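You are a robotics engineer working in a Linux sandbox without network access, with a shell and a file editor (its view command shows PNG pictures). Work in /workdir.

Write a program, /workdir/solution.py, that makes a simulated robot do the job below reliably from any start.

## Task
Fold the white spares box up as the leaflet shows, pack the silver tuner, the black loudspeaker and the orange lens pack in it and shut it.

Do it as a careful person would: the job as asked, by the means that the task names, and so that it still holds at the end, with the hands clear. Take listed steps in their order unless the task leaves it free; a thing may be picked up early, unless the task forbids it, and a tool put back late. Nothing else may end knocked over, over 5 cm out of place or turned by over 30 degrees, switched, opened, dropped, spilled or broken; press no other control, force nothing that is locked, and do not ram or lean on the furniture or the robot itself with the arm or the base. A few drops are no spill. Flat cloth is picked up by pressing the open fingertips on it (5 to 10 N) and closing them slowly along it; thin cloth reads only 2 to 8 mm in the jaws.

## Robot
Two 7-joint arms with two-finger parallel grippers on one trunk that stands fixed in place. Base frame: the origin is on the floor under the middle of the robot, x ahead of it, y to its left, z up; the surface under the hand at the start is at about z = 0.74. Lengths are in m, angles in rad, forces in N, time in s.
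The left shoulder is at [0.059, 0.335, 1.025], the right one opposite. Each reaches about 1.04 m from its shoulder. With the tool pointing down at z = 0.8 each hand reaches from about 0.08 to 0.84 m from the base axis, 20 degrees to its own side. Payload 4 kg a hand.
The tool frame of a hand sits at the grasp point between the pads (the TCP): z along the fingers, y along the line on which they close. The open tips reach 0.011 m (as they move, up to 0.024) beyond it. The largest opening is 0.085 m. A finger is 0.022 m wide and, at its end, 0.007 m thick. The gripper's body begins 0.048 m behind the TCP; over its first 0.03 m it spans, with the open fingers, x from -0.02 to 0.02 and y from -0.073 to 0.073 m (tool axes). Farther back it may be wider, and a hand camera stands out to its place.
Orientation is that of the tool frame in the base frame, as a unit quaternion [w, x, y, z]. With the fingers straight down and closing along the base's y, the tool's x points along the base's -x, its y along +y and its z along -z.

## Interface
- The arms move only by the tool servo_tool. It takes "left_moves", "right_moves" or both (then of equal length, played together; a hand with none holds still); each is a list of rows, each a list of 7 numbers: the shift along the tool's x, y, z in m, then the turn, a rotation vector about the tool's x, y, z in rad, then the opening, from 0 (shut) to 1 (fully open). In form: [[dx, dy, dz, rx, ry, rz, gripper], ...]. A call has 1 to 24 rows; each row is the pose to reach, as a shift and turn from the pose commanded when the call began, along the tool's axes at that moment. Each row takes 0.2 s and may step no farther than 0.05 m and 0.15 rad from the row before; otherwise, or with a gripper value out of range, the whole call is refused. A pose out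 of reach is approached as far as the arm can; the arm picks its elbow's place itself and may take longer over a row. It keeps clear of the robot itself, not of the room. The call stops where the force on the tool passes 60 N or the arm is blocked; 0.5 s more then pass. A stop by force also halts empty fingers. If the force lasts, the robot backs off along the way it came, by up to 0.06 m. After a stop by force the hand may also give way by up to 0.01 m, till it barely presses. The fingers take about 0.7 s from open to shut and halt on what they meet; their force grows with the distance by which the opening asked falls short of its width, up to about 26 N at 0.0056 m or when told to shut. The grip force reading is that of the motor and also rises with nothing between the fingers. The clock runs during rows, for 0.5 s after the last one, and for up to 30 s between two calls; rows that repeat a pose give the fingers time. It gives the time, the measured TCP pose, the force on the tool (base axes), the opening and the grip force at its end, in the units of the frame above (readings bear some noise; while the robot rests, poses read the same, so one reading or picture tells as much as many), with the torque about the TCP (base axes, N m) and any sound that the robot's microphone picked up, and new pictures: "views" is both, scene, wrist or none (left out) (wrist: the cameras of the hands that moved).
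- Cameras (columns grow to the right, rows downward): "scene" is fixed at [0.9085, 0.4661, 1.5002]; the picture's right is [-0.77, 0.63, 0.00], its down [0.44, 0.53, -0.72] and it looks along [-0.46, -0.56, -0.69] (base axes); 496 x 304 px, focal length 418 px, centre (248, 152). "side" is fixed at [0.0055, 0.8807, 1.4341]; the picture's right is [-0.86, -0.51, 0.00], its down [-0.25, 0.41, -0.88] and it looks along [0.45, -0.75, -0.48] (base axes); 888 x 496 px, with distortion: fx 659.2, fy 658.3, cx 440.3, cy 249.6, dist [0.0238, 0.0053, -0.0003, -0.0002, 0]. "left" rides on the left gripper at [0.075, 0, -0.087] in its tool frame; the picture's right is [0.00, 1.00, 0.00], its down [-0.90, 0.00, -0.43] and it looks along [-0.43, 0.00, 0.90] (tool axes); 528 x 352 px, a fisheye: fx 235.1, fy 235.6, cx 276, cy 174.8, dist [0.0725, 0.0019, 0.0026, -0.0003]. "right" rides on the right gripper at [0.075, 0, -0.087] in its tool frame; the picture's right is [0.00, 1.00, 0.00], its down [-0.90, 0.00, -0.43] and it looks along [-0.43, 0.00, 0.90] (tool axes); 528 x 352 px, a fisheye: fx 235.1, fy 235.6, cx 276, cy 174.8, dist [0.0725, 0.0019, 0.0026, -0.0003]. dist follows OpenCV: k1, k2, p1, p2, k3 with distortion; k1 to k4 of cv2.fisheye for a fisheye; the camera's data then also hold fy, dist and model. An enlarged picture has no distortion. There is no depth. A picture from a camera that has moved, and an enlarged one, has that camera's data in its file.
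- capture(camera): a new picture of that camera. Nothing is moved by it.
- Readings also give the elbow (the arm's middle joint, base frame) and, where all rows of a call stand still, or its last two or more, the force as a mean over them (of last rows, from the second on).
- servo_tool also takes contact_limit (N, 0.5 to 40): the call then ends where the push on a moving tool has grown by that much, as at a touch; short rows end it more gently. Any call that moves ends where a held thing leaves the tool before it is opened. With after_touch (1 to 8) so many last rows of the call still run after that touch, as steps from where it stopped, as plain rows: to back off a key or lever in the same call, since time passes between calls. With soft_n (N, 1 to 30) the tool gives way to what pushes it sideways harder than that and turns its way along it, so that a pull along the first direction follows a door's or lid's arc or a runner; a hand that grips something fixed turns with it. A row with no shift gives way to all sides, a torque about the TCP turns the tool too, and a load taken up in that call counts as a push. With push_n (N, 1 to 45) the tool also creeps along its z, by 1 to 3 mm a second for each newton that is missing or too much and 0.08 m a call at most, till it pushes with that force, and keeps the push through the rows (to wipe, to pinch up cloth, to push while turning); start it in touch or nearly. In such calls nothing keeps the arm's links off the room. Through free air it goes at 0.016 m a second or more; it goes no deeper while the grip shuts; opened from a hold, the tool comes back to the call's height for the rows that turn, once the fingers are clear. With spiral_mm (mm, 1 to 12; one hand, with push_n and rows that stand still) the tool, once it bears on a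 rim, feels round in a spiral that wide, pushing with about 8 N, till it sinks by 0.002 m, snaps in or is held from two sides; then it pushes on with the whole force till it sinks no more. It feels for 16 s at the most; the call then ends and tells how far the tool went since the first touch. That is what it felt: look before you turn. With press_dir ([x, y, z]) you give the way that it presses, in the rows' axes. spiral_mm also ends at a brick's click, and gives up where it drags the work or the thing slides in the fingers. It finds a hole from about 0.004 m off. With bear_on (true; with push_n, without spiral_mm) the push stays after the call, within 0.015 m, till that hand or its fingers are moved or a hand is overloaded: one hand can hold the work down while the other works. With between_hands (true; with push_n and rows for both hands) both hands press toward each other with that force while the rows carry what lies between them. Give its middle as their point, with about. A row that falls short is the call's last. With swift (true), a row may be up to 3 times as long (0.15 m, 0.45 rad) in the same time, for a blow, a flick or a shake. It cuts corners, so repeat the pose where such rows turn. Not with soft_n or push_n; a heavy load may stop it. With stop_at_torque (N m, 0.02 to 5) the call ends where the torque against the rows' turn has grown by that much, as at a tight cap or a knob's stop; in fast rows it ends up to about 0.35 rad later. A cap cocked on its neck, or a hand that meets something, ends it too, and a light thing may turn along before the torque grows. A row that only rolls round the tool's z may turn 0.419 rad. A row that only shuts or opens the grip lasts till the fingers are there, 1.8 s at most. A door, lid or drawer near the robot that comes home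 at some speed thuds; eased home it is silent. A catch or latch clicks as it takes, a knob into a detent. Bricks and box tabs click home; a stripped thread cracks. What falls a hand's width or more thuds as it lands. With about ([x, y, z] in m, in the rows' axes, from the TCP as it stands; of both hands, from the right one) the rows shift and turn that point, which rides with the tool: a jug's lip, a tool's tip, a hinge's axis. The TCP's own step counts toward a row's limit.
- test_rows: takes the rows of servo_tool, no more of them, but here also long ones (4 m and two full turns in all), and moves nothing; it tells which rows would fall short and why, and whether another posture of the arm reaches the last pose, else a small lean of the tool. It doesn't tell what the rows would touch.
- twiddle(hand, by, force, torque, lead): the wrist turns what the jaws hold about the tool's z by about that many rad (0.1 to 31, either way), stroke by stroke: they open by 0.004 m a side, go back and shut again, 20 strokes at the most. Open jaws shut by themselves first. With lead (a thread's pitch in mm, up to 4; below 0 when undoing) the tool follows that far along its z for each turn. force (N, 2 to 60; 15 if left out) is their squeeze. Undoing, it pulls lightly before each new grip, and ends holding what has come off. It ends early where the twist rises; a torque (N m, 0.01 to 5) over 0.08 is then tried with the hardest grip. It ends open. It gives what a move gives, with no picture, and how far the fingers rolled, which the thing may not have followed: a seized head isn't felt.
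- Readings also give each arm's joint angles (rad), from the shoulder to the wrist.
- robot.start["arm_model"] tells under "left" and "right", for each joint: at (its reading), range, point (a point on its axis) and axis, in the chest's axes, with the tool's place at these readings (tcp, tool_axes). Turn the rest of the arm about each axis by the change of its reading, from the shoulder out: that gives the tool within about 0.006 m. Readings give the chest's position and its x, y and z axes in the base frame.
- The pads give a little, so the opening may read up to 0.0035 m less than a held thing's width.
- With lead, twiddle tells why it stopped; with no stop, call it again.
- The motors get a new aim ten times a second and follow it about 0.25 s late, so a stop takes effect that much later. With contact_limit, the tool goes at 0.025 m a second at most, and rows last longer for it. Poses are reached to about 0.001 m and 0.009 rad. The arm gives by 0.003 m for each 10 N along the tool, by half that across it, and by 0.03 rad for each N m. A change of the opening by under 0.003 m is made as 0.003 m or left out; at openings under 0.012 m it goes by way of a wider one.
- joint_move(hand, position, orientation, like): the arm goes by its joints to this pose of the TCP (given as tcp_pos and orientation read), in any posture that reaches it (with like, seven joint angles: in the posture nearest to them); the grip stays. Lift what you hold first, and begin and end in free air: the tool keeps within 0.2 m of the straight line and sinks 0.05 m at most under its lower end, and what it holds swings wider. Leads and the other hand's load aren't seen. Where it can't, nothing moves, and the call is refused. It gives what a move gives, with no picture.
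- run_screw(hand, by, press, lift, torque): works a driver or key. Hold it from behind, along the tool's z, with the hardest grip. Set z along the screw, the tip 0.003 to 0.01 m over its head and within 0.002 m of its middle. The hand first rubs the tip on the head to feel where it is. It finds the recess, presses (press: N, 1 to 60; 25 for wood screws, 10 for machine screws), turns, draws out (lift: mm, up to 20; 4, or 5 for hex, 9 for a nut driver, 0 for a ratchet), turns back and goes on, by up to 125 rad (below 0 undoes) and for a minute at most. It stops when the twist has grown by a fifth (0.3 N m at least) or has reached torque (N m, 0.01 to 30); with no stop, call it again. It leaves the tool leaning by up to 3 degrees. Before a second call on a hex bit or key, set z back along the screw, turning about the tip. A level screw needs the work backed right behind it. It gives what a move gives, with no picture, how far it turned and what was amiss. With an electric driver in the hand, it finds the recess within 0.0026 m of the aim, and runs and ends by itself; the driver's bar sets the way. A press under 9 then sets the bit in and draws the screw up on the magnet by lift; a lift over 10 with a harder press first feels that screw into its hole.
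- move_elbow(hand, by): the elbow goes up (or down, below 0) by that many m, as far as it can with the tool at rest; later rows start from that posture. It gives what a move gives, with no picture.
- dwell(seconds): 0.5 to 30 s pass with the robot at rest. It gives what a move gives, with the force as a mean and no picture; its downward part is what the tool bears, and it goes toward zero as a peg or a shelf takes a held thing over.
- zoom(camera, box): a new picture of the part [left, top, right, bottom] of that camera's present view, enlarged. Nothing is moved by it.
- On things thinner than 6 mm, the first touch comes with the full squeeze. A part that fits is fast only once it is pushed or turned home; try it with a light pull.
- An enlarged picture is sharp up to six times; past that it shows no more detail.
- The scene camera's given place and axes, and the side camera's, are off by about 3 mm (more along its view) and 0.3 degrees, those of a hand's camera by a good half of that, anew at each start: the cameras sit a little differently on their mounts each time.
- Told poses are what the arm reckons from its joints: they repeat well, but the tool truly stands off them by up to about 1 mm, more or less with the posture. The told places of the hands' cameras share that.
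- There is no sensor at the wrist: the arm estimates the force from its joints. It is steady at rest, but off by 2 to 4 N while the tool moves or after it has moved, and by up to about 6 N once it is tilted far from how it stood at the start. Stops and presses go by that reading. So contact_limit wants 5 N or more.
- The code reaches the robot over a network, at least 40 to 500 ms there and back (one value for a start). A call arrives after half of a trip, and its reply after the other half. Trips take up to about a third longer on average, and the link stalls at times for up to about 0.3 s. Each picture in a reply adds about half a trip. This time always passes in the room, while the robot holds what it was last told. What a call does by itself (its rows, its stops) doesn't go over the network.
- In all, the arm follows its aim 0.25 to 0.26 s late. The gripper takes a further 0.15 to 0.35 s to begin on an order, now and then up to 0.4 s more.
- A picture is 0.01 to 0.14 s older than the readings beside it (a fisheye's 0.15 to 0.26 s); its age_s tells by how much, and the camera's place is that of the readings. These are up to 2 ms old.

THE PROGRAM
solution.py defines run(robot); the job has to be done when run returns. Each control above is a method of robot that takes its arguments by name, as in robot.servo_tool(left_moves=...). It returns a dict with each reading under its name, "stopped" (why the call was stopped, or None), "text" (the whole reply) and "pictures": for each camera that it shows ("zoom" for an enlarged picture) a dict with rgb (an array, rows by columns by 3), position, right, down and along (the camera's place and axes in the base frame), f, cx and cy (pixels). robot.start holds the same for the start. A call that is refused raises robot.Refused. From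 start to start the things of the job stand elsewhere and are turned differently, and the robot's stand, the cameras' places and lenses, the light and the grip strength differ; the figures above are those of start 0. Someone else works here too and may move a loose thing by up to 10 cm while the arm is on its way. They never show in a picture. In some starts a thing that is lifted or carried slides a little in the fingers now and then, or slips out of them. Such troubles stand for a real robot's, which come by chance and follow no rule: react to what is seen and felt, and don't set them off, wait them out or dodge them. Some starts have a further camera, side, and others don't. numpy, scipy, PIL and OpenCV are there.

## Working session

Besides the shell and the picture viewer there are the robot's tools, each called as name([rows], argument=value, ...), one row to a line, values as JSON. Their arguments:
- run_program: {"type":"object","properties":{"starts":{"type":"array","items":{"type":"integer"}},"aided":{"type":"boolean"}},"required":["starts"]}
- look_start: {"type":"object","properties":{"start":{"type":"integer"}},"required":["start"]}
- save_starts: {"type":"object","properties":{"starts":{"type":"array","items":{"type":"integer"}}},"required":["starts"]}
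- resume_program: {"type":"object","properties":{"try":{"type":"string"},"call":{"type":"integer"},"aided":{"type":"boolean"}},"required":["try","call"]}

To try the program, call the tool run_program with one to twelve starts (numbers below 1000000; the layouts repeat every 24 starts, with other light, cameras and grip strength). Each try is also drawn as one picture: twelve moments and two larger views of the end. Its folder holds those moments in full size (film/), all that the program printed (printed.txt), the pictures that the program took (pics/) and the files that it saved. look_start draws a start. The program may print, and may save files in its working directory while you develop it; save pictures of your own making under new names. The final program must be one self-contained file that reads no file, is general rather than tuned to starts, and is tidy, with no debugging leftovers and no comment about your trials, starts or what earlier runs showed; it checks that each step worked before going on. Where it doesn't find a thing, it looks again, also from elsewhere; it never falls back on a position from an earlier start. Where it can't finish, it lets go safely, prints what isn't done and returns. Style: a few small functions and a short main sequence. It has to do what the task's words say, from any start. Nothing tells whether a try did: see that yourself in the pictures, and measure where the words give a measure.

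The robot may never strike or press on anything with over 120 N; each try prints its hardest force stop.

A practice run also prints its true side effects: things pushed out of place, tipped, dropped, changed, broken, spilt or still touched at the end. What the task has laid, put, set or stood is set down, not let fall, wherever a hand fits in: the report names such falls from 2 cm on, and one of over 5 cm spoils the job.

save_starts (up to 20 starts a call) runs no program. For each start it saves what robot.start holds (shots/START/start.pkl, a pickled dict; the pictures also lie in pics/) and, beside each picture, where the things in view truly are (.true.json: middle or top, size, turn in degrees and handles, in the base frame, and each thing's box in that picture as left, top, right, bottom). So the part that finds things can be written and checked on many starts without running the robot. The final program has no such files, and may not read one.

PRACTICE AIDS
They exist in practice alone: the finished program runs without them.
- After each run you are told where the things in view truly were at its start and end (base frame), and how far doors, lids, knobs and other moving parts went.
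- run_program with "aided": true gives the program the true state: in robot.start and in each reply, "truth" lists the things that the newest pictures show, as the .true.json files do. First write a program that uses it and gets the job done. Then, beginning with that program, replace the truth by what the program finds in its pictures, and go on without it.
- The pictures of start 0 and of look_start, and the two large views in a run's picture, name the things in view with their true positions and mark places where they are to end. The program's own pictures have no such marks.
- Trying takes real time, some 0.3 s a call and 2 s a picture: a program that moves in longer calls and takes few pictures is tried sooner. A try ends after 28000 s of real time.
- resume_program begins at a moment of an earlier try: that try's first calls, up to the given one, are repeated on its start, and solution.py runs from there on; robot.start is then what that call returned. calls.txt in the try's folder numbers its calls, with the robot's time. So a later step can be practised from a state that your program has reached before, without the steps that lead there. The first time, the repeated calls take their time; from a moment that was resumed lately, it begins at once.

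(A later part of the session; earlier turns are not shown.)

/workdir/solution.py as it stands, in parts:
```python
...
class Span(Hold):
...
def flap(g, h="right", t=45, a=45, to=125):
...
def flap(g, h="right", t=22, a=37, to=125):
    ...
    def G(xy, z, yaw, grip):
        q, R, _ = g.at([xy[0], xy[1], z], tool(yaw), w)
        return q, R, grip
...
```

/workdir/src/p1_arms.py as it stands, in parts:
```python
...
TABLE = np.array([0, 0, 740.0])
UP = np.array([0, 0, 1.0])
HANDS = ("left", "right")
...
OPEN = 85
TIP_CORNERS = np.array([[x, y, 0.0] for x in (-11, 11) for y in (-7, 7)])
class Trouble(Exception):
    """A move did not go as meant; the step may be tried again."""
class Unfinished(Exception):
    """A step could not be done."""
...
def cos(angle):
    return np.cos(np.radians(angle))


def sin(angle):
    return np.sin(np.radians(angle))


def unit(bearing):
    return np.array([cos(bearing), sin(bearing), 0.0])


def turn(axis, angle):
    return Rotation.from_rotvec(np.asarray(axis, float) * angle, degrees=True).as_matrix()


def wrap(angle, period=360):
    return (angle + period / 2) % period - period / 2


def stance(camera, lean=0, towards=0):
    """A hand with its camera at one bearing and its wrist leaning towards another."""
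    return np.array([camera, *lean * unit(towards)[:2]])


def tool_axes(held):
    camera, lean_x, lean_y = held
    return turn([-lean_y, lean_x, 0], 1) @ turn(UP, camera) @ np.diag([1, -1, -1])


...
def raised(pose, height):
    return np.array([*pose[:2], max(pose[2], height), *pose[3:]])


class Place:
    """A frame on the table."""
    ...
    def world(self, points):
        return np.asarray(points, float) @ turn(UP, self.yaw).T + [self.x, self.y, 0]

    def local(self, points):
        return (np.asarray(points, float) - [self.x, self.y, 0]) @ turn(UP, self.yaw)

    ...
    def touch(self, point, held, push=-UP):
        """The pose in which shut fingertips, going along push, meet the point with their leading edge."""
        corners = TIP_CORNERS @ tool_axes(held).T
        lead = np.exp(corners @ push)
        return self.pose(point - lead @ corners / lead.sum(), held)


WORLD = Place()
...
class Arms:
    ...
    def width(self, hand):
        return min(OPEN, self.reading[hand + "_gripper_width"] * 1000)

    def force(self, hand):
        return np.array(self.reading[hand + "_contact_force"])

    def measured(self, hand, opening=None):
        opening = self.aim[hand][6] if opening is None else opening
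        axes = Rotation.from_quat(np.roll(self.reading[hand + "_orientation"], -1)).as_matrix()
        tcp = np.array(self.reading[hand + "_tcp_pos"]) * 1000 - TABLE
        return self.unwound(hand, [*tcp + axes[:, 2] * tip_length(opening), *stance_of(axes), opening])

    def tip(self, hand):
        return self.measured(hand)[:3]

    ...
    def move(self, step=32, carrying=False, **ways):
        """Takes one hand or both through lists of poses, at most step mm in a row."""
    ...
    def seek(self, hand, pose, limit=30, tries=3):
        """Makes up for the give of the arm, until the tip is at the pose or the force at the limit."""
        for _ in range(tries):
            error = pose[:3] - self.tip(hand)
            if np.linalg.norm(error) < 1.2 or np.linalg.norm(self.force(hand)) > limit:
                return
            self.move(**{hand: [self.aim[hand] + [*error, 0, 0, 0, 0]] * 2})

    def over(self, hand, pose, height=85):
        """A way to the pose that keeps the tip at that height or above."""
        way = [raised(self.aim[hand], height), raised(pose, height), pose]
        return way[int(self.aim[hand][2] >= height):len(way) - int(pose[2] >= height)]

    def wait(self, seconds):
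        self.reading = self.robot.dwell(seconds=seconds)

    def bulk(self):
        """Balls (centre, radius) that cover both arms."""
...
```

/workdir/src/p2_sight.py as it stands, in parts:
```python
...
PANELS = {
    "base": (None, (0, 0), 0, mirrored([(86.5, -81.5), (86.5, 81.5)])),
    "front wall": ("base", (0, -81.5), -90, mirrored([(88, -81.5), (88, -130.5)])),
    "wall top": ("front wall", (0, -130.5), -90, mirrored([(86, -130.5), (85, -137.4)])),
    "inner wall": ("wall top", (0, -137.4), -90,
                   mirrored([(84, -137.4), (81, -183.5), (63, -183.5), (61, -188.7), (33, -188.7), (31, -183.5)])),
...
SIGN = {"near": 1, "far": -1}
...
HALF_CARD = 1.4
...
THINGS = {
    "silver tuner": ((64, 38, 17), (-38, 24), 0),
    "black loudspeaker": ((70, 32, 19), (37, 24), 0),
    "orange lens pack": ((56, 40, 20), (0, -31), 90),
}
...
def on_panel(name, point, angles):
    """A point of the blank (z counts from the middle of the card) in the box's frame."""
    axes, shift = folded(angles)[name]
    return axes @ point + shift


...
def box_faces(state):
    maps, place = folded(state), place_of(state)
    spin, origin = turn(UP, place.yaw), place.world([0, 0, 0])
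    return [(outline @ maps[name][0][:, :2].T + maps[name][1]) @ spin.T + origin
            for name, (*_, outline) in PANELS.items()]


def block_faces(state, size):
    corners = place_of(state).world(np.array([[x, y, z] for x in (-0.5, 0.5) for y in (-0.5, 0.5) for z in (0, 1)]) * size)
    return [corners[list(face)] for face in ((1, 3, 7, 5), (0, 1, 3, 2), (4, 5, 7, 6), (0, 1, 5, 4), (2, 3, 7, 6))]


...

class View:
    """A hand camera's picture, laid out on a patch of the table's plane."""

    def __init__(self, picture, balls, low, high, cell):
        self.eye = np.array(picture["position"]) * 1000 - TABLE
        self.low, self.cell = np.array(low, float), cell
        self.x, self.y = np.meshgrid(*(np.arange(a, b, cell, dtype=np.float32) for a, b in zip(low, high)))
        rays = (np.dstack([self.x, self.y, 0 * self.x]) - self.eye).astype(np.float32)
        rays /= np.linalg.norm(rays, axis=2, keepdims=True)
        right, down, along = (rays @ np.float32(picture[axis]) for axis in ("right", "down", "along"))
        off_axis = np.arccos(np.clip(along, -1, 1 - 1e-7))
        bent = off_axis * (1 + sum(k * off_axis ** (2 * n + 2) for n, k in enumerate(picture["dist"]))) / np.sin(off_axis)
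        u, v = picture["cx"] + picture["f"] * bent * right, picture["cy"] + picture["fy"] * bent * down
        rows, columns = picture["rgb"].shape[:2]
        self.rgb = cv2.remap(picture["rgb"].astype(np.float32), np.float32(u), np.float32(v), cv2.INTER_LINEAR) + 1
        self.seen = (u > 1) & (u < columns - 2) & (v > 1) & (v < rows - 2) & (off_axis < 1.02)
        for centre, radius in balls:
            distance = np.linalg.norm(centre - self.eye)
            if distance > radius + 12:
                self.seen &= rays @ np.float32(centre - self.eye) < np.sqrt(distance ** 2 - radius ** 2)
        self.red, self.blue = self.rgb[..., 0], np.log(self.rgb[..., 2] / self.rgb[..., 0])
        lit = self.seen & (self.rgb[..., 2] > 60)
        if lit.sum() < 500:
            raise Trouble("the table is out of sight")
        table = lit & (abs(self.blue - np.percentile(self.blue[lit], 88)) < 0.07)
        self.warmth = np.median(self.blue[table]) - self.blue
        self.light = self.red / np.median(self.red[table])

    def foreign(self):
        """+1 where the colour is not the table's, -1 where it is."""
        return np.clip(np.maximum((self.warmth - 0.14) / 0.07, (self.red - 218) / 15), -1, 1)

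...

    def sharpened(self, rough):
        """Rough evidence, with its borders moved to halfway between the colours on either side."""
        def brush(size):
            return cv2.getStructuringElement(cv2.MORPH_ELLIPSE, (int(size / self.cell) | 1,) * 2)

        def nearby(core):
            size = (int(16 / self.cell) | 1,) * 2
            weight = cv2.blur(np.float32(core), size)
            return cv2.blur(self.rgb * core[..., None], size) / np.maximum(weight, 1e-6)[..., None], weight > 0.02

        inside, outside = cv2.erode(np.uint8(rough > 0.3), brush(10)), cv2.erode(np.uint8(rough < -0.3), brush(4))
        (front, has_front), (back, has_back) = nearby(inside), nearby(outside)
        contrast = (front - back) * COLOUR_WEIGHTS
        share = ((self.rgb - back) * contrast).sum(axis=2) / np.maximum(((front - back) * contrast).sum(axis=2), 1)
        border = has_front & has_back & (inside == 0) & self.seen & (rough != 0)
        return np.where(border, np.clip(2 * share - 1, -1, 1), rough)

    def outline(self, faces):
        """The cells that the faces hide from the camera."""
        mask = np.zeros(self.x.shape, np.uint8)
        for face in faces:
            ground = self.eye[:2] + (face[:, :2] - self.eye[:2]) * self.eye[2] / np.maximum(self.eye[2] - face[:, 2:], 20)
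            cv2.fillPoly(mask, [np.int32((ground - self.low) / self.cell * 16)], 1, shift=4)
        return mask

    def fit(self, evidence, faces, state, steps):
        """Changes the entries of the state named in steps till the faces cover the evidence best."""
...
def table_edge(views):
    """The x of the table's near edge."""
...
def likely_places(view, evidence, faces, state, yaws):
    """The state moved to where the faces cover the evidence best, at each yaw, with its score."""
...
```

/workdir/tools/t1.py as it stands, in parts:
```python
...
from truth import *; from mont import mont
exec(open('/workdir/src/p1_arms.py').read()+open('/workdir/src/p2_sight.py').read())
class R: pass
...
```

View /workdir/view/a.png

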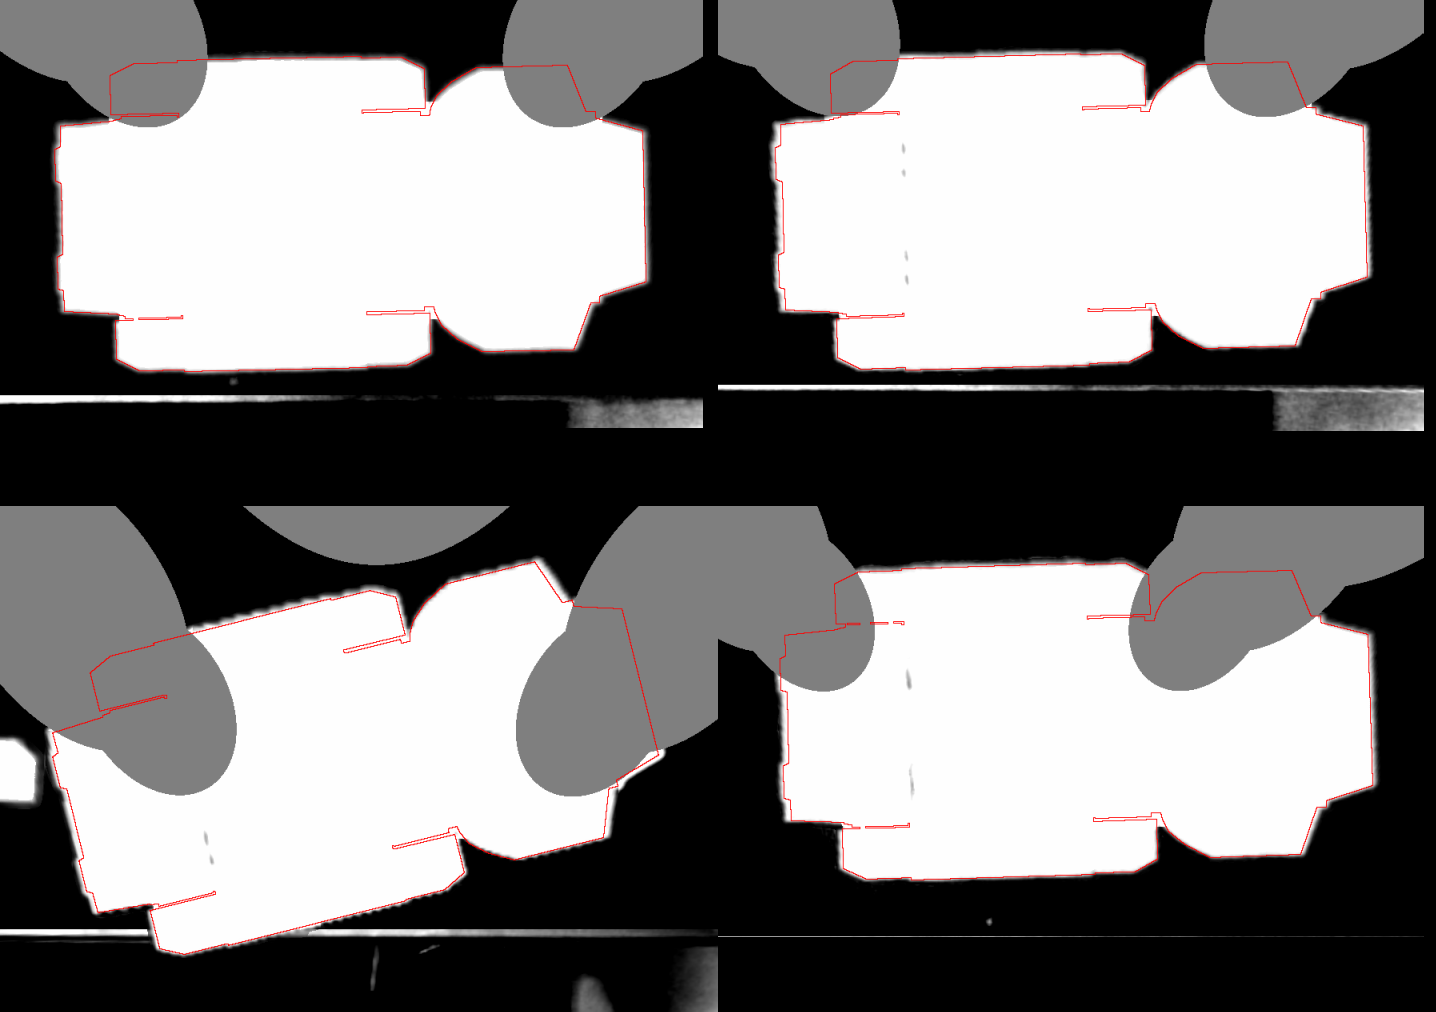

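```bash
cd /workdir && python3 - <<'E'
s=open('src/p2_sight.py').read()
s=s.replace('''u, v = picture["cx"] + picture["f"] * bent * right, picture["cy"] + picture["fy"] * bent * down''','''u, v = picture["cx"] - 0.5 + picture["f"] * bent * right, picture["cy"] - 0.5 + picture["fy"] * bent * down''')
s=s.replace('''place.world([0, 0, 0])''','''place.world(UP * state.get("z", 0))''')
s=s.replace('''    def __init__(self, picture, balls, low, high, cell):
        self.eye = np.array(picture["position"]) * 1000 - TABLE
''','''    def __init__(self, picture, balls, low, high, cell, mounting=0):
        self.eye = np.array(picture["position"]) * 1000 - TABLE + mounting
''')
s=s.replace('''    def sharpened(self, rough):''','''    def solid(self):
        """+1 where something lies on the table, -1 where the table is bare."""
        return np.maximum(self.foreign(), np.clip((0.4 - self.light) / 0.1, -1, 1)) * self.seen

    def coloured(self, name):
        """+1 where something of that thing's colour lies, -1 where the table is bare."""
        orange, black = self.warmth > 0.65, self.light < 0.62
        match = {"orange": orange, "black": black & ~orange, "silver": ~black & ~orange}[name.split()[0]]
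        return np.minimum(self.solid(), match)

    def sharpened(self, rough):''')
open('src/p2_sight.py','w').write(s)
E
cat > src/p3_cell.py <<'E'
# ---------------------------------------------------------------- the work cell

WHOLE_TABLE = (150, -800), (1050, 480)


class Cell(Arms):
    """The arms, with what is known of the box and the things."""

    def __init__(self, robot):
        super().__init__(robot)
        self.box, self.things, self.edge = dict.fromkeys(PANELS, 0.0), {}, None
        self.mounting = {hand: np.zeros(3) for hand in HANDS}
        self.holder = None

    @property
    def place(self):
        """The box's frame; a held box goes along with the holding finger."""
        x, y = 0, 0
        if self.holder:
            x, y = (self.tip(self.holder["hand"]) - self.holder["from"])[:2]
        return Place(self.box["x"] + x, self.box["y"] + y, self.box["yaw"])

    def photo(self, hand):
        """Takes a picture; gives a function that lays it out on a patch of the table."""
        picture = self.robot.capture(camera=hand)["pictures"][hand]
        balls, mounting = self.bulk(), tool_axes(self.measured(hand)[3:6]) @ self.mounting[hand]
        return lambda low, high, cell: View(picture, balls, low, high, cell, mounting)

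    def fit_box(self, photo, guesses, steps):
        """The state that explains the photo best, starting from each guess, and how well it agrees."""
        eye = photo(*WHOLE_TABLE, 8).eye
        ground = np.vstack([on_ground(eye, face) for guess in guesses for face in box_faces(guess)])
        view = photo(ground.min(axis=0) - 45, ground.max(axis=0) + 45, 0.8)
        card = view.card(self.edge)
        state, _ = max((view.fit(card, box_faces, guess, steps) for guess in guesses), key=lambda fit: fit[1])
        return state, view.agreement(card, box_faces(state))

    def overlook(self, camera=-180):
        """The pose from which the right hand's camera sees the whole box."""
        middle = 70 if self.box["inner wall"] < 45 else 90
        return self.place.pose(unit(camera) * -25 + [0, middle, 220], stance(camera))

    def aside(self):
        """Where the left hand waits."""
        return self.place.pose([0, -270, 150], stance(40, 15, -90))

    def inspect(self, expected=None):
        """Looks at the box from above and measures its place and the angles of the panels named."""
        expected = expected or {}
        steps = {"x": 4, "y": 4, "yaw": 2, **dict.fromkeys(expected, 12)}
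        for _ in range(3):
            self.move(left=self.over("left", self.aside()), right=self.over("right", self.overlook()))
            photo, guess = self.photo("right"), {**self.box, **expected}
            state, agreement = self.fit_box(photo, [guess, self.box] if expected else [guess], steps)
            if agreement > 0.55 and np.hypot(state["x"] - guess["x"], state["y"] - guess["y"]) < 40:
                self.box = state
                return
            view = photo(*WHOLE_TABLE, 4)
            place = likely_places(view, view.card(self.edge), box_faces, guess, guess["yaw"] + np.arange(-60, 61, 6))[0]
            self.box.update({key: place[key] for key in ("x", "y", "yaw")})
        raise Unfinished("the box cannot be made out")

    def confirm(self, hand):
        """Checks, just before a hand meets the box, that it is still where it was seen."""
        state, _ = self.fit_box(self.photo(hand), [self.box], {"x": 8, "y": 8})
        if np.hypot(state["x"] - self.box["x"], state["y"] - self.box["y"]) > 9:
            raise Trouble("the box has been moved")

    def calibrate(self):
        """Finds how the right camera sits on its mount, from two opposite views of the flat blank."""
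        errors = []
        for camera in (-10, -190):
            self.move(right=[self.overlook(camera)])
            state, _ = self.fit_box(self.photo("right"), [{**self.box, "z": 0}], {"x": 4, "y": 4, "yaw": 2, "z": 4})
            errors.append(np.array([state["x"], state["y"], state["z"]]))
        error = (errors[1] - errors[0] * [1, 1, -1]) / 2
        if np.linalg.norm(error) > 15:
            raise Trouble("the blank has been moved")
        self.mounting["right"] -= error @ tool_axes(self.measured("right")[3:6])

    def fit_thing(self, photo, name, guess):
        """The place of a thing near the guess, or None."""
        def faces(state):
            return block_faces(state, THINGS[name][0])

        view = photo((guess["x"] - 100, guess["y"] - 100), (guess["x"] + 100, guess["y"] + 100), 0.8)
        solid = view.sharpened(view.solid())
        state, _ = view.fit(solid, faces, guess, {"x": 6, "y": 6, "yaw": 12})
        body = view.outline(faces(state)) > 0
        if view.agreement(solid, faces(state)) > 0.5 and (view.coloured(name)[body] > 0).mean() > 0.5:
            return state
        return None

    def spot(self, photo, name):
        """The place of a thing that lies on the table anywhere in the photo, or None."""
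        view = photo(*WHOLE_TABLE, 4)
        evidence = view.coloured(name) * (view.x > self.edge)
        guesses = likely_places(view, evidence, lambda state: block_faces(state, THINGS[name][0]), {}, range(0, 180, 15))
        return self.fit_thing(photo, name, guesses[0])

    def search(self, names):
        """Looks over the left part of the table from several places till these things are found."""
        for name in names:
            self.things.pop(name, None)
        for out, left, camera in ((190, 110, 90), (230, 0, 110), (120, 220, 90), (230, 130, 200), (130, 100, 0)):
            if all(name in self.things for name in names):
                return
            self.move(left=self.over("left", WORLD.pose([self.edge + out, left, 260], stance(camera))))
            photo = self.photo("left")
            found = {name: self.spot(photo, name) for name in names if name not in self.things}
            self.things.update({name: state for name, state in found.items() if state})

    def survey(self):
        """Finds the table's edge, the flat blank and the things."""
        views = [View(self.robot.start["pictures"][hand], self.bulk(), *WHOLE_TABLE, 4) for hand in HANDS]
        for x, y in ((420, -200), (600, -250), (520, -50)):
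            self.move(left=[WORLD.pose([450, 250, 260], stance(180))], right=[WORLD.pose([x, y, 260], stance(170), OPEN)])
            views.append(self.photo("right")(*WHOLE_TABLE, 4))
            self.edge = table_edge(views)
            card = np.clip(sum(view.card(self.edge) for view in views), -1, 1)
            self.box = likely_places(views[-1], card, box_faces, self.box, range(0, 360, 6))[0]
            if card[views[-1].outline(box_faces(self.box)) > 0].mean() > 0.7:
                return self.search(THINGS)
        raise Unfinished("the flat box was not found")

    def press(self, hand, spot, held, depth=25):
        """Pins the box to the table with shut fingertips."""
        place = self.place
        poses = [place.touch([*spot, height], held) for height in (5, 3 - depth)]
        self.move(step=20, **{hand: poses + poses[-1:]})
        self.holder = {"hand": hand, "from": self.tip(hand), "pose": poses[-1]}

    def let_go(self):
        """Takes both hands straight up, clear of the box."""
        place, self.holder = self.place, None
        self.box.update(x=place.x, y=place.y)
        self.move(**{hand: [raised(self.measured(hand), self.tip(hand)[2] + 6), raised(self.measured(hand), 90)] for hand in HANDS})


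E
python3 - <<'E'
s=open('/workdir/src/p2_sight.py').read()
s=s.replace('''            ground = self.eye[:2] + (face[:, :2] - self.eye[:2]) * self.eye[2] / np.maximum(self.eye[2] - face[:, 2:], 20)
            cv2.fillPoly(mask, [np.int32((ground - self.low) / self.cell * 16)], 1, shift=4)''','''            cv2.fillPoly(mask, [np.int32((on_ground(self.eye, face) - self.low) / self.cell * 16)], 1, shift=4)''')
s=s.replace('''class View:''','''def on_ground(eye, points):
    """Where the lines of sight through the points meet the table."""
    return eye[:2] + (points[:, :2] - eye[:2]) * eye[2] / np.maximum(eye[2] - points[:, 2:], eye[2] / 3)


class View:''')
open('/workdir/src/p2_sight.py','w').write(s)
E
cat > src/p4_steps.py <<'E'
# ---------------------------------------------------------------- moving the box

def drag(cell, goal):
    """Slides the box over the table under the open fingertips of the right hand."""
    start, held = cell.place, stance(-180)
    if start.x == goal.x and start.y == goal.y:
        return

    def pose(share, height):
        place = Place(start.x + (goal.x - start.x) * share, start.y + (goal.y - start.y) * share,
                      start.yaw + wrap(goal.yaw - start.yaw) * share)
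        return place.pose([0, 15, height], held, OPEN)

    cell.move(right=cell.over("right", pose(0, 110)))
    cell.confirm("right")
    cell.move(right=[pose(0, 8)])
    cell.move(step=15, right=[pose(0, -9)] * 2 + [pose(1, -9)] * 2)
    for _ in range(2):
        cell.move(step=15, right=[cell.aim["right"] + [*(pose(1, 0)[:2] - cell.tip("right")[:2]), 0, 0, 0, 0, 0]])
    cell.box.update(x=goal.x, y=goal.y, yaw=goal.yaw)


def work_place(cell, room):
    """Where the box stands square to the robot, with that much room from its middle to the things."""
    x = cell.edge + (160 if cell.edge < 420 else 100)
    near = [thing["y"] for thing in cell.things.values() if abs(thing["x"] - x) < 200]
    return Place(x, min([y - room for y in near] + [130 - room]), 180)


# ---------------------------------------------------------------- folding

def fold(cell, name, to, stay=0):
    """The right hand folds a flat panel up and on past the angle at which it is to stand, while the left holds."""
    _, crease, bearing, outline = PANELS[name]
    out = unit(bearing)
    length = max(np.subtract(outline, crease) @ out[:2])
    middle = np.array([crease[0], crease[1] or {"side": 10, "wing": 210}[name.split()[1]], 0.0])
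    upright = stance(-270 if name == "flap" else -180)
    leaning = stance(upright[0], 20 * (name != "flap"), 90)

    def at(radius, height, held=upright):
        return cell.place.touch(middle + out * radius + UP * height, held, -out - UP)

    def arc(angle, radius, held=upright):
        return at(radius * cos(angle) + HALF_CARD * sin(angle), radius * sin(angle) + HALF_CARD * (1 - cos(angle)), held)

    cell.move(right=cell.over("right", at(length + 16, 5)))
    if cell.box[name] < 15:
        middle += out * crack(cell, at, length, turn(UP, cell.box["yaw"]) @ out)
    radius = length - 10
    cell.move(step=12, right=[at(length + 5, 2), at(length - 5, 3), at(length - 9, 9), at(length - 16, 16)]
              + [arc(angle, radius) for angle in (50, 70)]
              + [arc(angle, radius, leaning) for angle in np.linspace(90, to, 6)])
    cell.seek("right", arc(to, radius, leaning))
    if stay:
        cell.wait(stay)
    cell.move(right=[arc(angle, radius, leaning) for angle in np.linspace(to, 85, 4)[1:]] + [at(10, 70, leaning)])


def crack(cell, at, length, out, force=16):
    """Presses on the edge of a flat panel and lifts it by friction, so that a finger then fits under it.

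    Gives how much farther out than expected the edge was met.
    """
    holder, edge = cell.holder, at(length, 0)
    cell.move(right=[at(length + 15, -1), at(length + 6, -1)])
    pose, brace = at(length - 9, -1), 3
    for _ in range(5):
        cell.move(step=8, right=[pose], left=[holder["pose"] + [*out * brace, 0, 0, 0, 0]])
        lacking, height = force - cell.force("right") @ out, cell.tip("right")[2]
        if lacking < 1 and height < 0.6:
            break
        brace += (holder["from"] - cell.tip("left")) @ out + 0.3 * lacking
        pose = pose - [*out * np.clip(0.8 * lacking, 0, 8) + UP * max(0, height + 0.3), 0, 0, 0, 0]
    offset = (cell.tip("right") - at(length, 0)[:3]) @ out
    radius = length - (cell.tip("right") - cell.aim["right"][:3]) @ out
    cell.move(step=12, right=[at(offset + radius * cos(angle), radius * sin(angle)) for angle in (15, 35, 55)])
    cell.move(step=20, right=[at(offset + length * 0.7 + 8, length * 0.7 + 5), at(offset + length + 8, 8)], left=[holder["pose"]])
    return offset


def sweep_ear(cell, hand, name, held, to=166):
    """Shut fingertips sweep an ear round its upright crease."""
    x, y = SIGN[name.split()[0]], 1 if "back" in name else -1
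    finger = np.vstack([TIP_CORNERS, TIP_CORNERS * [0.64, 2.1, 1] - UP * 15]) @ tool_axes(held).T
    way = []
    for angle in [-75, -40, *np.linspace(0, to, 10)]:
        along, push = np.array([-x * sin(angle), y * cos(angle), 0]), np.array([-x * cos(angle), -y * sin(angle), 0])
        lead = np.exp(finger @ push / 2)
        point = np.array([x * 89, y * 78.3, 0]) + along * 42 - push * HALF_CARD - lead @ finger / lead.sum()
        way.append(cell.place.pose([*point[:2], 9 - finger[:4, 2].min()], held))
    cell.move(**{hand: cell.over(hand, way[0])})
    cell.move(step=20, **{hand: way[1:] + way[-1:]})
    cell.move(**{hand: way[-2:-6:-1] + [raised(way[-5], 80)]})


def hold_base(cell, hand):
    spot, held = ((0, -20), stance(0, 35, -90)) if hand == "left" else ((0, 40), stance(-270, 15, 90))
    cell.move(**{hand: cell.over(hand, cell.place.touch([*spot, 75], held))})
    cell.confirm("right")
    cell.press(hand, spot, held)


def raise_sides(cell, names):
    hold_base(cell, "left")
    for name in names:
        fold(cell, name, 163)


def turn_back_ears(cell, names):
    hold_base(cell, "left")
    for name in names:
        sweep_ear(cell, "right", name, stance(-180, 8, 90))


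def turn_front_ears(cell, names):
    hold_base(cell, "right")
    for name in names:
        sweep_ear(cell, "left", name, stance(0, 8, -90))


def roll_front(cell, _):
    """The left hand raises the front wall, rolls the inner wall over the ears and presses its tabs home."""
    def edge(y, z):
        return cell.place.touch([0, y, z], stance(90), unit(90) - UP)

    def jaw(y, z, lean, opening, inset=0):
        across = np.array([0, cos(lean), sin(lean)])
        return cell.place.pose([0, y, z] - across * (opening / 2 + inset), stance(0, lean, -90), opening)

    def under(share):
        angles = {"front wall": 90 * share, "wall top": 35 * share, "inner wall": 35 * share}
        return jaw(*on_panel("inner wall", [0, -173.4, -1.5], angles)[1:], 35, 52, 5)

    hold_base(cell, "right")
    cell.move(left=cell.over("left", edge(-194, 15)))
    cell.move(step=8, left=[edge(-192, 6), edge(-190, -1.5), edge(-173.5, -2), edge(-173.5, -2)])
    cell.move(step=6, left=[edge(*point) for point in ((-172.5, 14), (-168, 26), (-160, 36), (-150, 40), (-143, 40))])
    cell.move(left=[edge(-170, 25), edge(-195, 25), jaw(-192, 12, 35, 0, 5)])
    cell.move(step=10, left=[jaw(-174, 12, 35, 0, 5), jaw(-166, 36, 35, 0, 5), jaw(-153, 58, 35, 20, 5), jaw(-130, 73, 35, 52, 5)])
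    cell.move(step=15, left=[under(share) for share in (0.55, 0.65, 0.75, 0.85, 0.85)])
    for y, z, lean in ((-50.5, 78, 35), (-41.5, 65, 30), (-38, 53, 24), (-39, 40, 16), (-42, 30, 10), (-46.5, 22, 5),
                       (-51, 16, 2), (-51, 8, 0), (-60, 8, -2), (-68, 8, -4), (-73, 8, -5)):
        opening = (y + 83.2 + max(lean / 20, -0.6 * lean)) / cos(lean)
        cell.move(step=5, left=[jaw(y, z, lean, opening)] * 2)
    squeezed = jaw(-75, 6, -5, 11)
    cell.move(left=[np.array([*squeezed[:6], 0])] * 3)
    cell.move(left=[cell.place.pose([0, -80, 14], stance(0), 50)] * 3 + [cell.place.pose([0, -80, 80], stance(0), 50)])
    cell.move(left=[cell.place.pose([0, -76, 70], stance(0))] * 4 + [cell.place.pose([0, -76, 54], stance(0))])
    cell.move(step=5, left=[cell.place.pose([0, -76, 36], stance(0))] * 2)


# ---------------------------------------------------------------- the lid

def behind(cell, point, normal, lean):
    """The right hand's shut fingertips, leaning to the right, against a face of the lid or the back wall."""
    return cell.place.touch(point, stance(-180, lean, 90), normal)


def raise_back(cell, _, tilt=45):
    """The left hand tips the tray by its front wall, and the right one folds the back wall up from below."""
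    pivot = np.array([0, -83.0, 0])

    def pinch(angle, opening=0, height=20):
        return cell.place.pose(pivot + turn(unit(0), angle) @ [0, 4.5, height], stance(0, angle, -90), opening)

    def wall(angle, lean, gap=0):
        point = on_panel("back wall", [0, 109.5, -HALF_CARD - gap], {"back wall": angle})
        return behind(cell, pivot + turn(unit(0), tilt) @ (point - pivot), turn(unit(0), angle + tilt) @ UP, lean)

    cell.move(left=cell.over("left", pinch(0, 35, 75)))
    cell.confirm("right")
    cell.move(left=[pinch(0, 35), pinch(0), pinch(0), pinch(0)], right=[cell.place.pose([0, 350, 110], stance(-180, 15, 90))])
    try:
        if cell.width("left") < 5:
            raise Trouble("the front wall was missed")
        cell.move(carrying=True, left=[pinch(angle) for angle in np.linspace(0, tilt, 9)[1:]])
        cell.move(carrying=True, right=[cell.place.pose([0, 220, 120], stance(-180, 55, 90)), wall(0, 72, 22)])
        way = [wall(angle, 72 - 0.65 * angle) for angle in (0, 15, 30, 45, 60, 75, 93)]
        cell.move(step=12, carrying=True, right=way + way[-1:])
        cell.move(right=way[-2:2:-1] + [wall(45, 40, 60)])
    finally:
        cell.move(right=[cell.place.pose([0, 350, 200], stance(-180, 20, 90))])
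        cell.move(left=[pinch(angle) for angle in np.linspace(tilt, 0, 9)] + [pinch(0), pinch(0, 30), pinch(0, 30), pinch(0, 30)])


def fold_lid_panels(cell, names):
    """The left hand pins the lid to the table, and the right one folds its wings and its flap."""
    held = stance(0, 35, -90)

    def on_lid(angle):
        return cell.place.touch([0, 81.5 + 113.5 * cos(angle), 113.5 * sin(angle) + 3], held)

    cell.move(left=cell.over("left", on_lid(cell.box["back wall"] + 25), 120))
    cell.confirm("right")
    cell.move(step=15, left=[on_lid(angle) for angle in np.linspace(cell.box["back wall"], 1, 4)])
    cell.press("left", (0, 195), held, 30)
    cell.holder["from"] -= turn(UP, cell.box["yaw"]) @ [0, 9, 0]
    try:
        for name in names:
            fold(cell, name, *((102, 0) if name == "flap" else (171, 4)))
    finally:
        cell.move(right=[raised(cell.measured("right"), 90), cell.place.pose([0, 350, 150], stance(-180, 10, 90))])
        cell.move(step=15, left=[on_lid(angle) for angle in (0, 10, 20, 30, 45, 60)])
        cell.holder = None


def shut(cell, _):
    """The right hand swings the lid over; the left one backs the tray, tucks the flap in and presses the lid down."""
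    def lid(wall, angle, along, lean, gap=0):
        point = on_panel("lid", [0, 130.5 + along, -HALF_CARD - gap], {"back wall": wall, "lid": angle})
        return behind(cell, point, turn(unit(0), wall + angle) @ UP, lean)

    def front(y, z, lean=12):
        held = stance(270, lean, -90)
        return cell.place.pose([0, y, z] + tool_axes(held)[:, 0] * 11, held)

    cell.move(left=cell.over("left", front(-105, 70, 25)))
    cell.confirm("right")
    cell.move(left=[front(-100, 25, 25)], right=cell.over("right", cell.place.pose([0, 335, 45], stance(-180, 25, 90)), 150))
    cell.move(left=[front(-84, 25, 25)], right=[cell.place.pose([0, 290, 40], stance(-180, 45, 90)), lid(24, 0, 145, 58, 18)])
    cell.move(step=20, right=[lid(35, 0, 145, 58), lid(45, 0, 140, 60), lid(55, 0, 130, 62), lid(60, 0, 80, 62), lid(65, 0, 45, 58)])
    cell.move(step=10, right=[lid(78, 0, 40, 52), lid(89, 0, 40, 45), lid(89, 15, 40, 45), lid(89, 30, 42, 40),
                              lid(89, 45, 45, 30), lid(89, 58, 45, 30), lid(89, 72, 45, 30)])
    cell.seek("right", lid(90, 72, 45, 30), 15)
    cell.move(left=[front(-125, 25, 25), front(-125, 56)])
    cell.move(step=8, left=[front(-67, 56)] * 2)
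    cell.move(step=4, right=[lid(89, 85, 45, 30)] * 2)
    cell.move(left=[front(-95, 58), front(-95, 105), front(-50, 100), front(-50, 70)])
    cell.move(step=8, left=[front(-50, 51.5)] * 2)


E
cat > src/p5_main.py <<'E'
# ---------------------------------------------------------------- the job

def attempt(cell, action, *arguments):
    """Does the action, and takes the hands off the box whether or not it went through."""
    try:
        action(cell, *arguments)
    except Trouble as trouble:
        print(f"{action.__name__}: {trouble}")
    cell.let_go()


def ensure(cell, action, goals):
    """Repeats the action till the panels stand as they should. goals: {panel: (least angle, usual angle)}."""
    pending = list(goals)
    for _ in range(3):
        attempt(cell, action, pending)
        cell.inspect({name: goals[name][1] for name in goals})
        pending = [name for name in goals if cell.box[name] < goals[name][0]]
        if not pending:
            return
    raise Unfinished("the box's " + " and ".join(pending) + " would not fold")


def square_up(cell, room):
    for _ in range(4):
        goal = work_place(cell, room)
        if np.hypot(goal.x - cell.box["x"], goal.y - cell.box["y"]) < 12 and abs(wrap(cell.box["yaw"] - 180)) < 3:
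            return
        attempt(cell, drag, goal)
        cell.inspect()
    raise Unfinished("the box would not slide to where both hands reach it")


E
cat > src/dev.py <<'E'
# ---- dev overlay
import sys as _sys, time as _time
_LOG = open("log.txt", "w")
def log(*a, both=False):
    print(*a, file=_LOG); _LOG.flush()
    if both: print(*a)
class Spy:
    def __init__(s, robot):
        s._r = robot; s.start = robot.start; s.Refused = robot.Refused; s.n = 0; s.T = {}; s.fresh = set(); s.note(robot.start); s.time = robot.start.get("time", 0)
    def note(s, r):
        s.fresh = set(); s.time = r.get("time", getattr(s, "time", 0))
        for t in r.get("truth") or []:
            n = t["name"].replace("white spares box", "").strip() or "box"
            n = n.replace("right ", "near ").replace("left ", "far ").replace("lid wing", "wing").replace("lid flap", "flap")
            s.T[n] = t; s.fresh.add(n)
    def __getattr__(s, name):
        def f(**k):
            r = getattr(s._r, name)(**k); s.n += 1; s.note(r)
            if name == "servo_tool":
                for l in r["text"].split("\n"):
                    if l.strip() and not l.startswith(("stops so", "time", "left_", "right_", "chest", "left joints", "right joints")): log("   >", l[:200])
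            return r
        return f
def _short(n): return "".join(w[0] for w in n.split()).upper()
def _true_place(spy):
    A, B = [], []
    for n, p in {"box": (0, 0), "near side": (86.5, 0), "far side": (-86.5, 0), "front wall": (0, -81.5), "back wall": (0, 81.5)}.items():
        if n in spy.fresh and (n == "box" or "pivot" in spy.T[n]):
            A.append(p); B.append(np.array(spy.T[n].get("pivot", spy.T[n]["centre"])[:2]) * 1000)
    if len(A) < 3: return None
    A, B = np.array(A, float), np.array(B); a, b = A - A.mean(0), B - B.mean(0)
    yaw = np.degrees(np.arctan2((a[:, 0] * b[:, 1] - a[:, 1] * b[:, 0]).sum(), (a * b).sum()))
    return Place(*(B.mean(0) - turn(UP, yaw)[:2, :2] @ A.mean(0)), yaw % 360)
_said = {}
def show(cell, tag):
    spy = cell.robot; out = f"[{spy.n}] {spy.time:.0f}s {tag}: "
    pl = cell.place if "x" in cell.box else WORLD
    for h in HANDS:
        out += f"{h[0].upper()}{np.round(pl.local(cell.tip(h))).astype(int).tolist()}F{np.round(cell.force(h) @ turn(UP, pl.yaw)).astype(int).tolist()}w{cell.width(h):.0f} "
    if "box" in spy.fresh:
        b = spy.T["box"]; out += f"box{np.round(pl.local(np.array(b['centre']) * 1000 - TABLE)).astype(int).tolist()}y{wrap(b['yaw'] - pl.yaw):.0f}t{b['tilt']} "
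    for n, t in spy.T.items():
        if "now" in t and n in spy.fresh and abs(t["now"] - _said.get(n, 0)) > 1.5:
            _said[n] = t["now"]; out += f"{_short(n)}={t['now']:.0f} "
    log(out.replace(", ", ","))
def _wrap(cls, name, after):
    old = getattr(cls, name)
    def f(self, *a, **k):
        fr = _sys._getframe(1); tag = f"{fr.f_code.co_name}:{fr.f_lineno}"
        try: r = old(self, *a, **k)
        except Exception as e:
            show(self, tag + " EXC " + str(e)[:60]); raise
        after(self, tag, r, *a, **k); return r
    setattr(cls, name, f)
_wrap(Arms, "move", lambda c, tag, r, *a, **k: show(c, tag))
_wrap(Arms, "wait", lambda c, tag, r, *a, **k: show(c, tag))
_k = [0]
def _after_fit(c, tag, r, photo, guesses, steps):
    s, q = r; spy = c.robot; tp = _true_place(spy)
    out = f"[{spy.n}] FIT {tag} q{q:.2f} at {s['x']:.1f},{s['y']:.1f},{s['yaw']:.1f} "
    if tp: out += f"err {s['x'] - tp.x:.1f},{s['y'] - tp.y:.1f},{wrap(s['yaw'] - tp.yaw):.1f} "
    if "z" in steps: out += f"z{s['z']:.1f} "
    for n in steps:
        if n in PANELS: out += f"{_short(n)} {s[n]:.0f}" + (f"({spy.T[n]['now']:.0f}) " if n in spy.fresh else " ")
    log(out)
    eye = photo(*WHOLE_TABLE, 8).eye; G = np.vstack([on_ground(eye, f) for f in box_faces(s)])
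    v = photo(G.min(0) - 45, G.max(0) + 45, 1.0); m = v.outline(box_faces(s)); rim = m > cv2.erode(m, np.ones((3, 3)))
    a = np.uint8(np.clip(v.rgb[..., ::-1], 0, 255)); b = np.uint8(127 + 127 * v.card(c.edge))[..., None].repeat(3, 2); a[rim] = b[rim] = (0, 0, 255)
    cv2.imwrite(f"fit{spy.n:03d}.png", np.hstack([i.transpose(1, 0, 2)[::-1, ::-1] for i in (a, b)]))
_wrap(Cell, "fit_box", _after_fit)
def _after_thing(c, tag, s, photo, name, guess):
    t = c.robot.T.get(name); out = f"[{c.robot.n}] THING {name} guess {guess['x']:.0f},{guess['y']:.0f} "
    if s: out += f"at {s['x']:.0f},{s['y']:.0f},{s['yaw']:.0f} "
    if t: out += f"err {s['x'] - t['centre'][0] * 1000:.1f},{s['y'] - t['centre'][1] * 1000:.1f},{wrap(s['yaw'] - t['yaw'], 180):.0f}" if s else f"true {t['centre']}"
    log(out)
_wrap(Cell, "fit_thing", _after_thing)
_init = Cell.__init__
def _new_init(self, robot): _init(self, Spy(robot))
Cell.__init__ = _new_init
def from_truth(cell, edge):
    """state for a resumed run"""
    cell.edge = edge; cell.robot.capture(camera="right"); spy = cell.robot; tp = _true_place(spy)
    cell.box.update(x=tp.x, y=tp.y, yaw=tp.yaw, **{n: spy.T[n]["now"] for n in PANELS if n in spy.T and "now" in spy.T[n]})
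    for h in HANDS:
        if cell.aim[h][6] < 3: cell.aim[h] = cell.measured(h, 0)
    log("resumed", {k: round(v) for k, v in cell.box.items()})
E
cat > tools/build.sh <<'E'
#!/bin/bash
# build.sh [dev|e]
cd /workdir; F="src/p1_arms.py src/p2_sight.py src/p3_cell.py src/p4_steps.py src/p5_main.py"
case "$1" in dev) F="$F src/dev.py";; e) F="$F src/dev.py src/e.py";; esac
cat $F > solution.py; python3 -c "import ast;ast.parse(open('solution.py').read())" && python3 -m pyflakes solution.py 2>/dev/null | head; wc -l solution.py
E
cat > src/e.py <<'E'
def run(robot):
    cell = Cell(robot)
    cell.survey(); log("edge", cell.edge, cell.things)
    cell.inspect()
    square_up(cell, 265)
    cell.calibrate(); log("mount", cell.mounting)
    cell.inspect()
    ensure(cell, raise_sides, {"near side": (80, 88), "far side": (80, 88)})
E
cat > tools/lg.sh <<'E'
#!/bin/bash
# lg.sh [run-prefix] : newest run's log
d=$(ls -d /workdir/runs/$1* | tail -1); cat $d/log.txt | cut -c1-${2:-170}
E
sh tools/build.sh e
```

```text
923 solution.py
```

run_program(starts=[1], aided=true)

```text
start 1: the program crashed; ended at 100 s after 53 calls; force stops 0; side effects: none; picture: runs/067_start1/film.png
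truly, at the start (base frame, m): white spares box middle [0.618, -0.093, 0.741], turned 133.0 degrees; silver tuner middle [0.617, 0.163, 0.748], turned 37.0 degrees; white spares box inside top [0.617, -0.094, 0.743], turned 133.0 degrees; black loudspeaker middle [0.713, 0.167, 0.749], turned 62.0 degrees; orange lens pack middle [0.5, 0.091, 0.75], turned -46.0 degrees; black panel frame middle [0.516, 0.415, 0.744], turned -90.0 degrees; white spares box right front ear middle [0.622, 0.062, 0.741], turned to -0.0 degrees (shut 90.0, open 0.0); white spares box right back ear middle [0.465, -0.083, 0.741], turned to 0.0 degrees (shut 90.0, open 0.0); white spares box right lid wing middle [0.395, -0.162, 0.741], turned to 0.0 degrees (shut 90.0, open 0.0); white spares box right side middle [0.543, -0.011, 0.741], turned to 0.0 degrees (shut 90.0, open 0.0); white spares box back wall middle [0.54, -0.165, 0.741], turned to -0.0 degrees (shut 90.0, open 0.0); white spares box lid middle [0.466, -0.234, 0.741], turned to 0.0 degrees (shut 90.0, open 0.0); small diffuser middle [0.696, 0.405, 0.761], turned -90.0 degrees; white spares box lid flap middle [0.396, -0.299, 0.741], turned to 0.0 degrees (shut 90.0, open 0.0); white spares box left lid wing middle [0.533, -0.31, 0.741], turned to 0.0 degrees (shut 90.0, open 0.0); white spares box left back ear middle [0.616, -0.246, 0.741], turned to 0.0 degrees (shut 90.0, open 0.0)
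truly, at the end (base frame, m): white spares box middle [0.551, -0.177, 0.741], turned 149.0 degrees; silver tuner middle [0.617, 0.163, 0.748], turned 37.0 degrees; white spares box inside top [0.55, -0.178, 0.743], turned 149.0 degrees; black loudspeaker middle [0.713, 0.167, 0.749], turned 62.0 degrees; orange lens pack middle [0.5, 0.091, 0.75], turned -46.0 degrees; white spares box right front ear middle [0.51, -0.028, 0.742], turned to 0.0 degrees (shut 90.0, open 0.0); white spares box inner wall middle [0.633, -0.038, 0.742], turned to -0.0 degrees (shut 90.0, open 0.0); white spares box wall top middle [0.619, -0.061, 0.742], turned to -0.0 degrees (shut 90.0, open 0.0); white spares box back wall middle [0.496, -0.268, 0.741], turned to 0.0 degrees (shut 90.0, open 0.0); white spares box front wall middle [0.605, -0.085, 0.742], turned to 0.3 degrees (shut 90.0, open 0.0); white spares box left back ear middle [0.592, -0.324, 0.742], turned to 0.3 degrees (shut 90.0, open 0.0); white spares box left side middle [0.646, -0.234, 0.742], turned to 0.5 degrees (shut 90.0, open 0.0); white spares box right back ear middle [0.401, -0.211, 0.742], turned to 0.4 degrees (shut 90.0, open 0.0); white spares box lid middle [0.444, -0.355, 0.741], turned to -0.0 degrees (shut 90.0, open 0.0); white spares box right side middle [0.455, -0.12, 0.742], turned to 0.5 degrees (shut 90.0, open 0.0); white spares box left lid wing middle [0.529, -0.409, 0.742], turned to 0.1 degrees (shut 90.0, open 0.0)
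truly, parts that move: white spares box right front ear turns from 90 (shut) to 0 (open) degrees: -0 at the start, -0 to -0 on the way, 0 at the end; white spares box right back ear turns from 90 (shut) to 0 (open) degrees: 0 at the start, 0 to 0.4 on the way, 0.4 at the end; white spares box right lid wing turns from 90 (shut) to 0 (open) degrees: 0 at the start, 0 to 0 on the way, 0 at the end; white spares box right side turns from 90 (shut) to 0 (open) degrees: 0 at the start, 0 to 0.5 on the way, 0.5 at the end; white spares box back wall turns from 90 (shut) to 0 (open) degrees: -0 at the start, -0 to 0.1 on the way, 0 at the end; white spares box lid turns from 90 (shut) to 0 (open) degrees: 0 at the start, -0.1 to 0 on the way, -0 at the end; white spares box lid flap turns from 90 (shut) to 0 (open) degrees: 0 at the start, 0 to 0 on the way, 0 at the end; white spares box left lid wing turns from 90 (shut) to 0 (open) degrees: 0 at the start, 0 to 0.1 on the way, 0.1 at the end
Traceback (most recent call last):
  File "solution.py", line 920, in run
    square_up(cell, 265)
    ~~~~~~~~~^^^^^^^^^^^
  File "solution.py", line 827, in square_up
    raise Unfinished("the box would not slide to where both hands reach it")
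<run_path>.Unfinished: the box would not slide to where both hands reach it
```

```bash
cd /workdir && ls runs/067_start1 | head -20; sh tools/lg.sh | head -42
```

```text
calls.txt
film
film.png
fit017.png
fit019.png
fit026.png
fit028.png
fit035.png
fit037.png
fit044.png
fit046.png
fit053.png
log.txt
pics
printed.txt
solution.py
[1] 1s survey:542: L[450,250,260]F[1,0,-1]w0 R[420,-200,260]F[1,0,1]w85 box[618,-93,1]y133t0 
[4] 12s search:533: L[171,-111,260]F[1,0,-3]w0 R[55,222,260]F[-1,0,1]w85 box[2,4,1]y1t0 
[5] THING silver tuner guess 618,172 at 618,160,37 err 1.0,-3.0,-0
[5] THING black loudspeaker guess 718,176 true [0.713, 0.167, 0.749]
[5] THING orange lens pack guess 498,96 at 500,88,132 err -0.1,-3.2,-2
[6] 15s search:533: L[62,-68,261]F[1,0,-2]w0 R[55,222,260]F[-2,0,1]w85 box[2,4,1]y1t0 
[7] THING black loudspeaker guess 722,176 true [0.713, 0.167, 0.749]
[8] 18s search:533: L[300,-133,261]F[-1,0,-1]w0 R[55,222,261]F[-2,0,0]w85 box[2,4,1]y1t0 
[9] THING black loudspeaker guess 718,176 true [0.713, 0.167, 0.749]
[11] 27s search:533: L[159,-155,260]F[2,0,-2]w0 R[55,222,260]F[-1,0,-1]w85 box[2,4,1]y1t0 
[12] THING black loudspeaker guess 618,176 true [0.713, 0.167, 0.749]
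[13] 34s search:533: L[204,-60,261]F[1,-1,-1]w0 R[55,222,260]F[-1,0,-1]w85 box[2,4,1]y1t0 
[14] THING black loudspeaker guess 498,96 true [0.713, 0.167, 0.749]
edge 400.0 {'silver tuner': {'x': 618.0, 'y': 160.0, 'yaw': 36.75}, 'orange lens pack': {'x': 499.875, 'y': 87.75, 'yaw': 132.0}}
[16] 43s inspect:477: L[0,-270,150]F[1,0,-3]w0 R[25,70,220]F[-1,1,0]w0 box[2,4,1]y1t0 
[17] FIT inspect:479 q0.79 at 618.2,-92.5,132.8 err -0.1,0.3,0.1 
[18] 45s drag:578: L[-6,-274,150]F[0,0,-2]w0 R[1,15,110]F[0,1,0]w85 box[0,1,1]y0t0 
[19] FIT confirm:490 q0.68 at 616.8,-92.5,132.8 err -1.6,0.3,0.1 
[20] 48s drag:580: L[-6,-273,150]F[0,1,-2]w0 R[0,15,7]F[-1,0,1]w85 box[0,1,1]y0t0 
[21] 51s drag:581: L[-6,-273,150]F[0,0,-3]w0 R[-35,103,2]F[-2,-6,16]w85 box[-9,72,1]y11t0 
[22] 52s drag:583: L[-5,-274,150]F[0,-1,-3]w0 R[-34,110,2]F[-3,-6,15]w85 box[-9,78,1]y11t0 
[23] 53s drag:583: L[-5,-273,150]F[0,-1,-3]w0 R[-34,110,2]F[-4,-7,15]w85 box[-9,78,1]y11t0 
[24] 55s let_go:562: L[-263,-267,150]F[-1,-1,-2]w0 R[0,16,90]F[-1,1,1]w85 box[-5,-24,1]y-36t0 
[25] 58s inspect:477: L[0,-271,150]F[1,0,-1]w0 R[25,70,220]F[0,0,1]w0 box[-5,-24,1]y-36t0 
[26] FIT inspect:479 q0.77 at 565.2,-152.5,144.0 err 0.0,0.5,-0.1 
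[27] 60s drag:578: L[148,-196,150]F[1,1,-1]w0 R[-1,15,109]F[-2,0,0]w85 box[0,1,1]y0t0 
[28] FIT confirm:490 q0.57 at 564.2,-153.5,144.0 err -1.0,-0.5,-0.1 
[29] 63s drag:580: L[148,-196,150]F[1,1,-1]w0 R[0,15,8]F[0,0,1]w85 box[0,1,1]y0t0 
[30] 66s drag:581: L[148,-196,150]F[0,1,-1]w0 R[-20,27,2]F[0,-5,16]w85 box[-2,14,1]y4t0 
[31] 67s drag:583: L[148,-196,150]F[0,1,-1]w0 R[-20,36,2]F[-2,-6,16]w85 box[-2,20,1]y4t0 
[32] 68s drag:583: L[148,-196,150]F[0,1,-1]w0 R[-20,35,2]F[-3,-6,16]w85 box[-2,20,1]y4t0 
[33] 70s let_go:562: L[-1,-270,150]F[1,0,-1]w0 R[-1,16,91]F[-1,2,-1]w85 box[7,-6,1]y-32t0 
[34] 72s inspect:477: L[-1,-270,150]F[1,-1,-2]w0 R[25,70,220]F[-1,1,1]w0 box[7,-6,1]y-32t0 
[35] FIT inspect:479 q0.78 at 553.0,-170.8,147.8 err 0.4,0.2,-0.1 
[36] 74s drag:578: L[134,-227,150]F[1,0,-3]w0 R[-1,16,110]F[0,1,1]w85 box[0,0,1]y0t0 
[37] FIT confirm:490 q0.64 at 552.0,-170.8,147.8 err -0.6,0.2,-0.1 
[38] 77s drag:580: L[134,-227,150]F[1,0,-3]w0 R[0,15,8]F[-1,1,1]w85 box[0,0,1]y0t0 
[39] 80s drag:581: L[135,-227,150]F[1,0,-3]w0 R[-18,9,1]F[3,-2,17]w85 box[-1,0,1]y0t0 
[40] 81s drag:583: L[134,-227,150]F[1,0,-3]w0 R[-19,13,1]F[-2,-5,15]w85 box[0,2,1]y0t0 
[41] 82s drag:583: L[134,-227,150]F[1,0,-3]w0 R[-19,15,1]F[-4,-4,14]w85 box[-1,5,1]y0t0 
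[42] 84s let_go:562: L[-1,-270,149]F[-1,1,-3]w0 R[0,17,90]F[0,1,-1]w85 box[10,-2,1]y-32t0 
[43] 86s inspect:477: L[-1,-270,150]F[-1,1,-4]w0 R[24,70,221]F[0,1,1]w0 box[10,-2,1]y-32t0 
```

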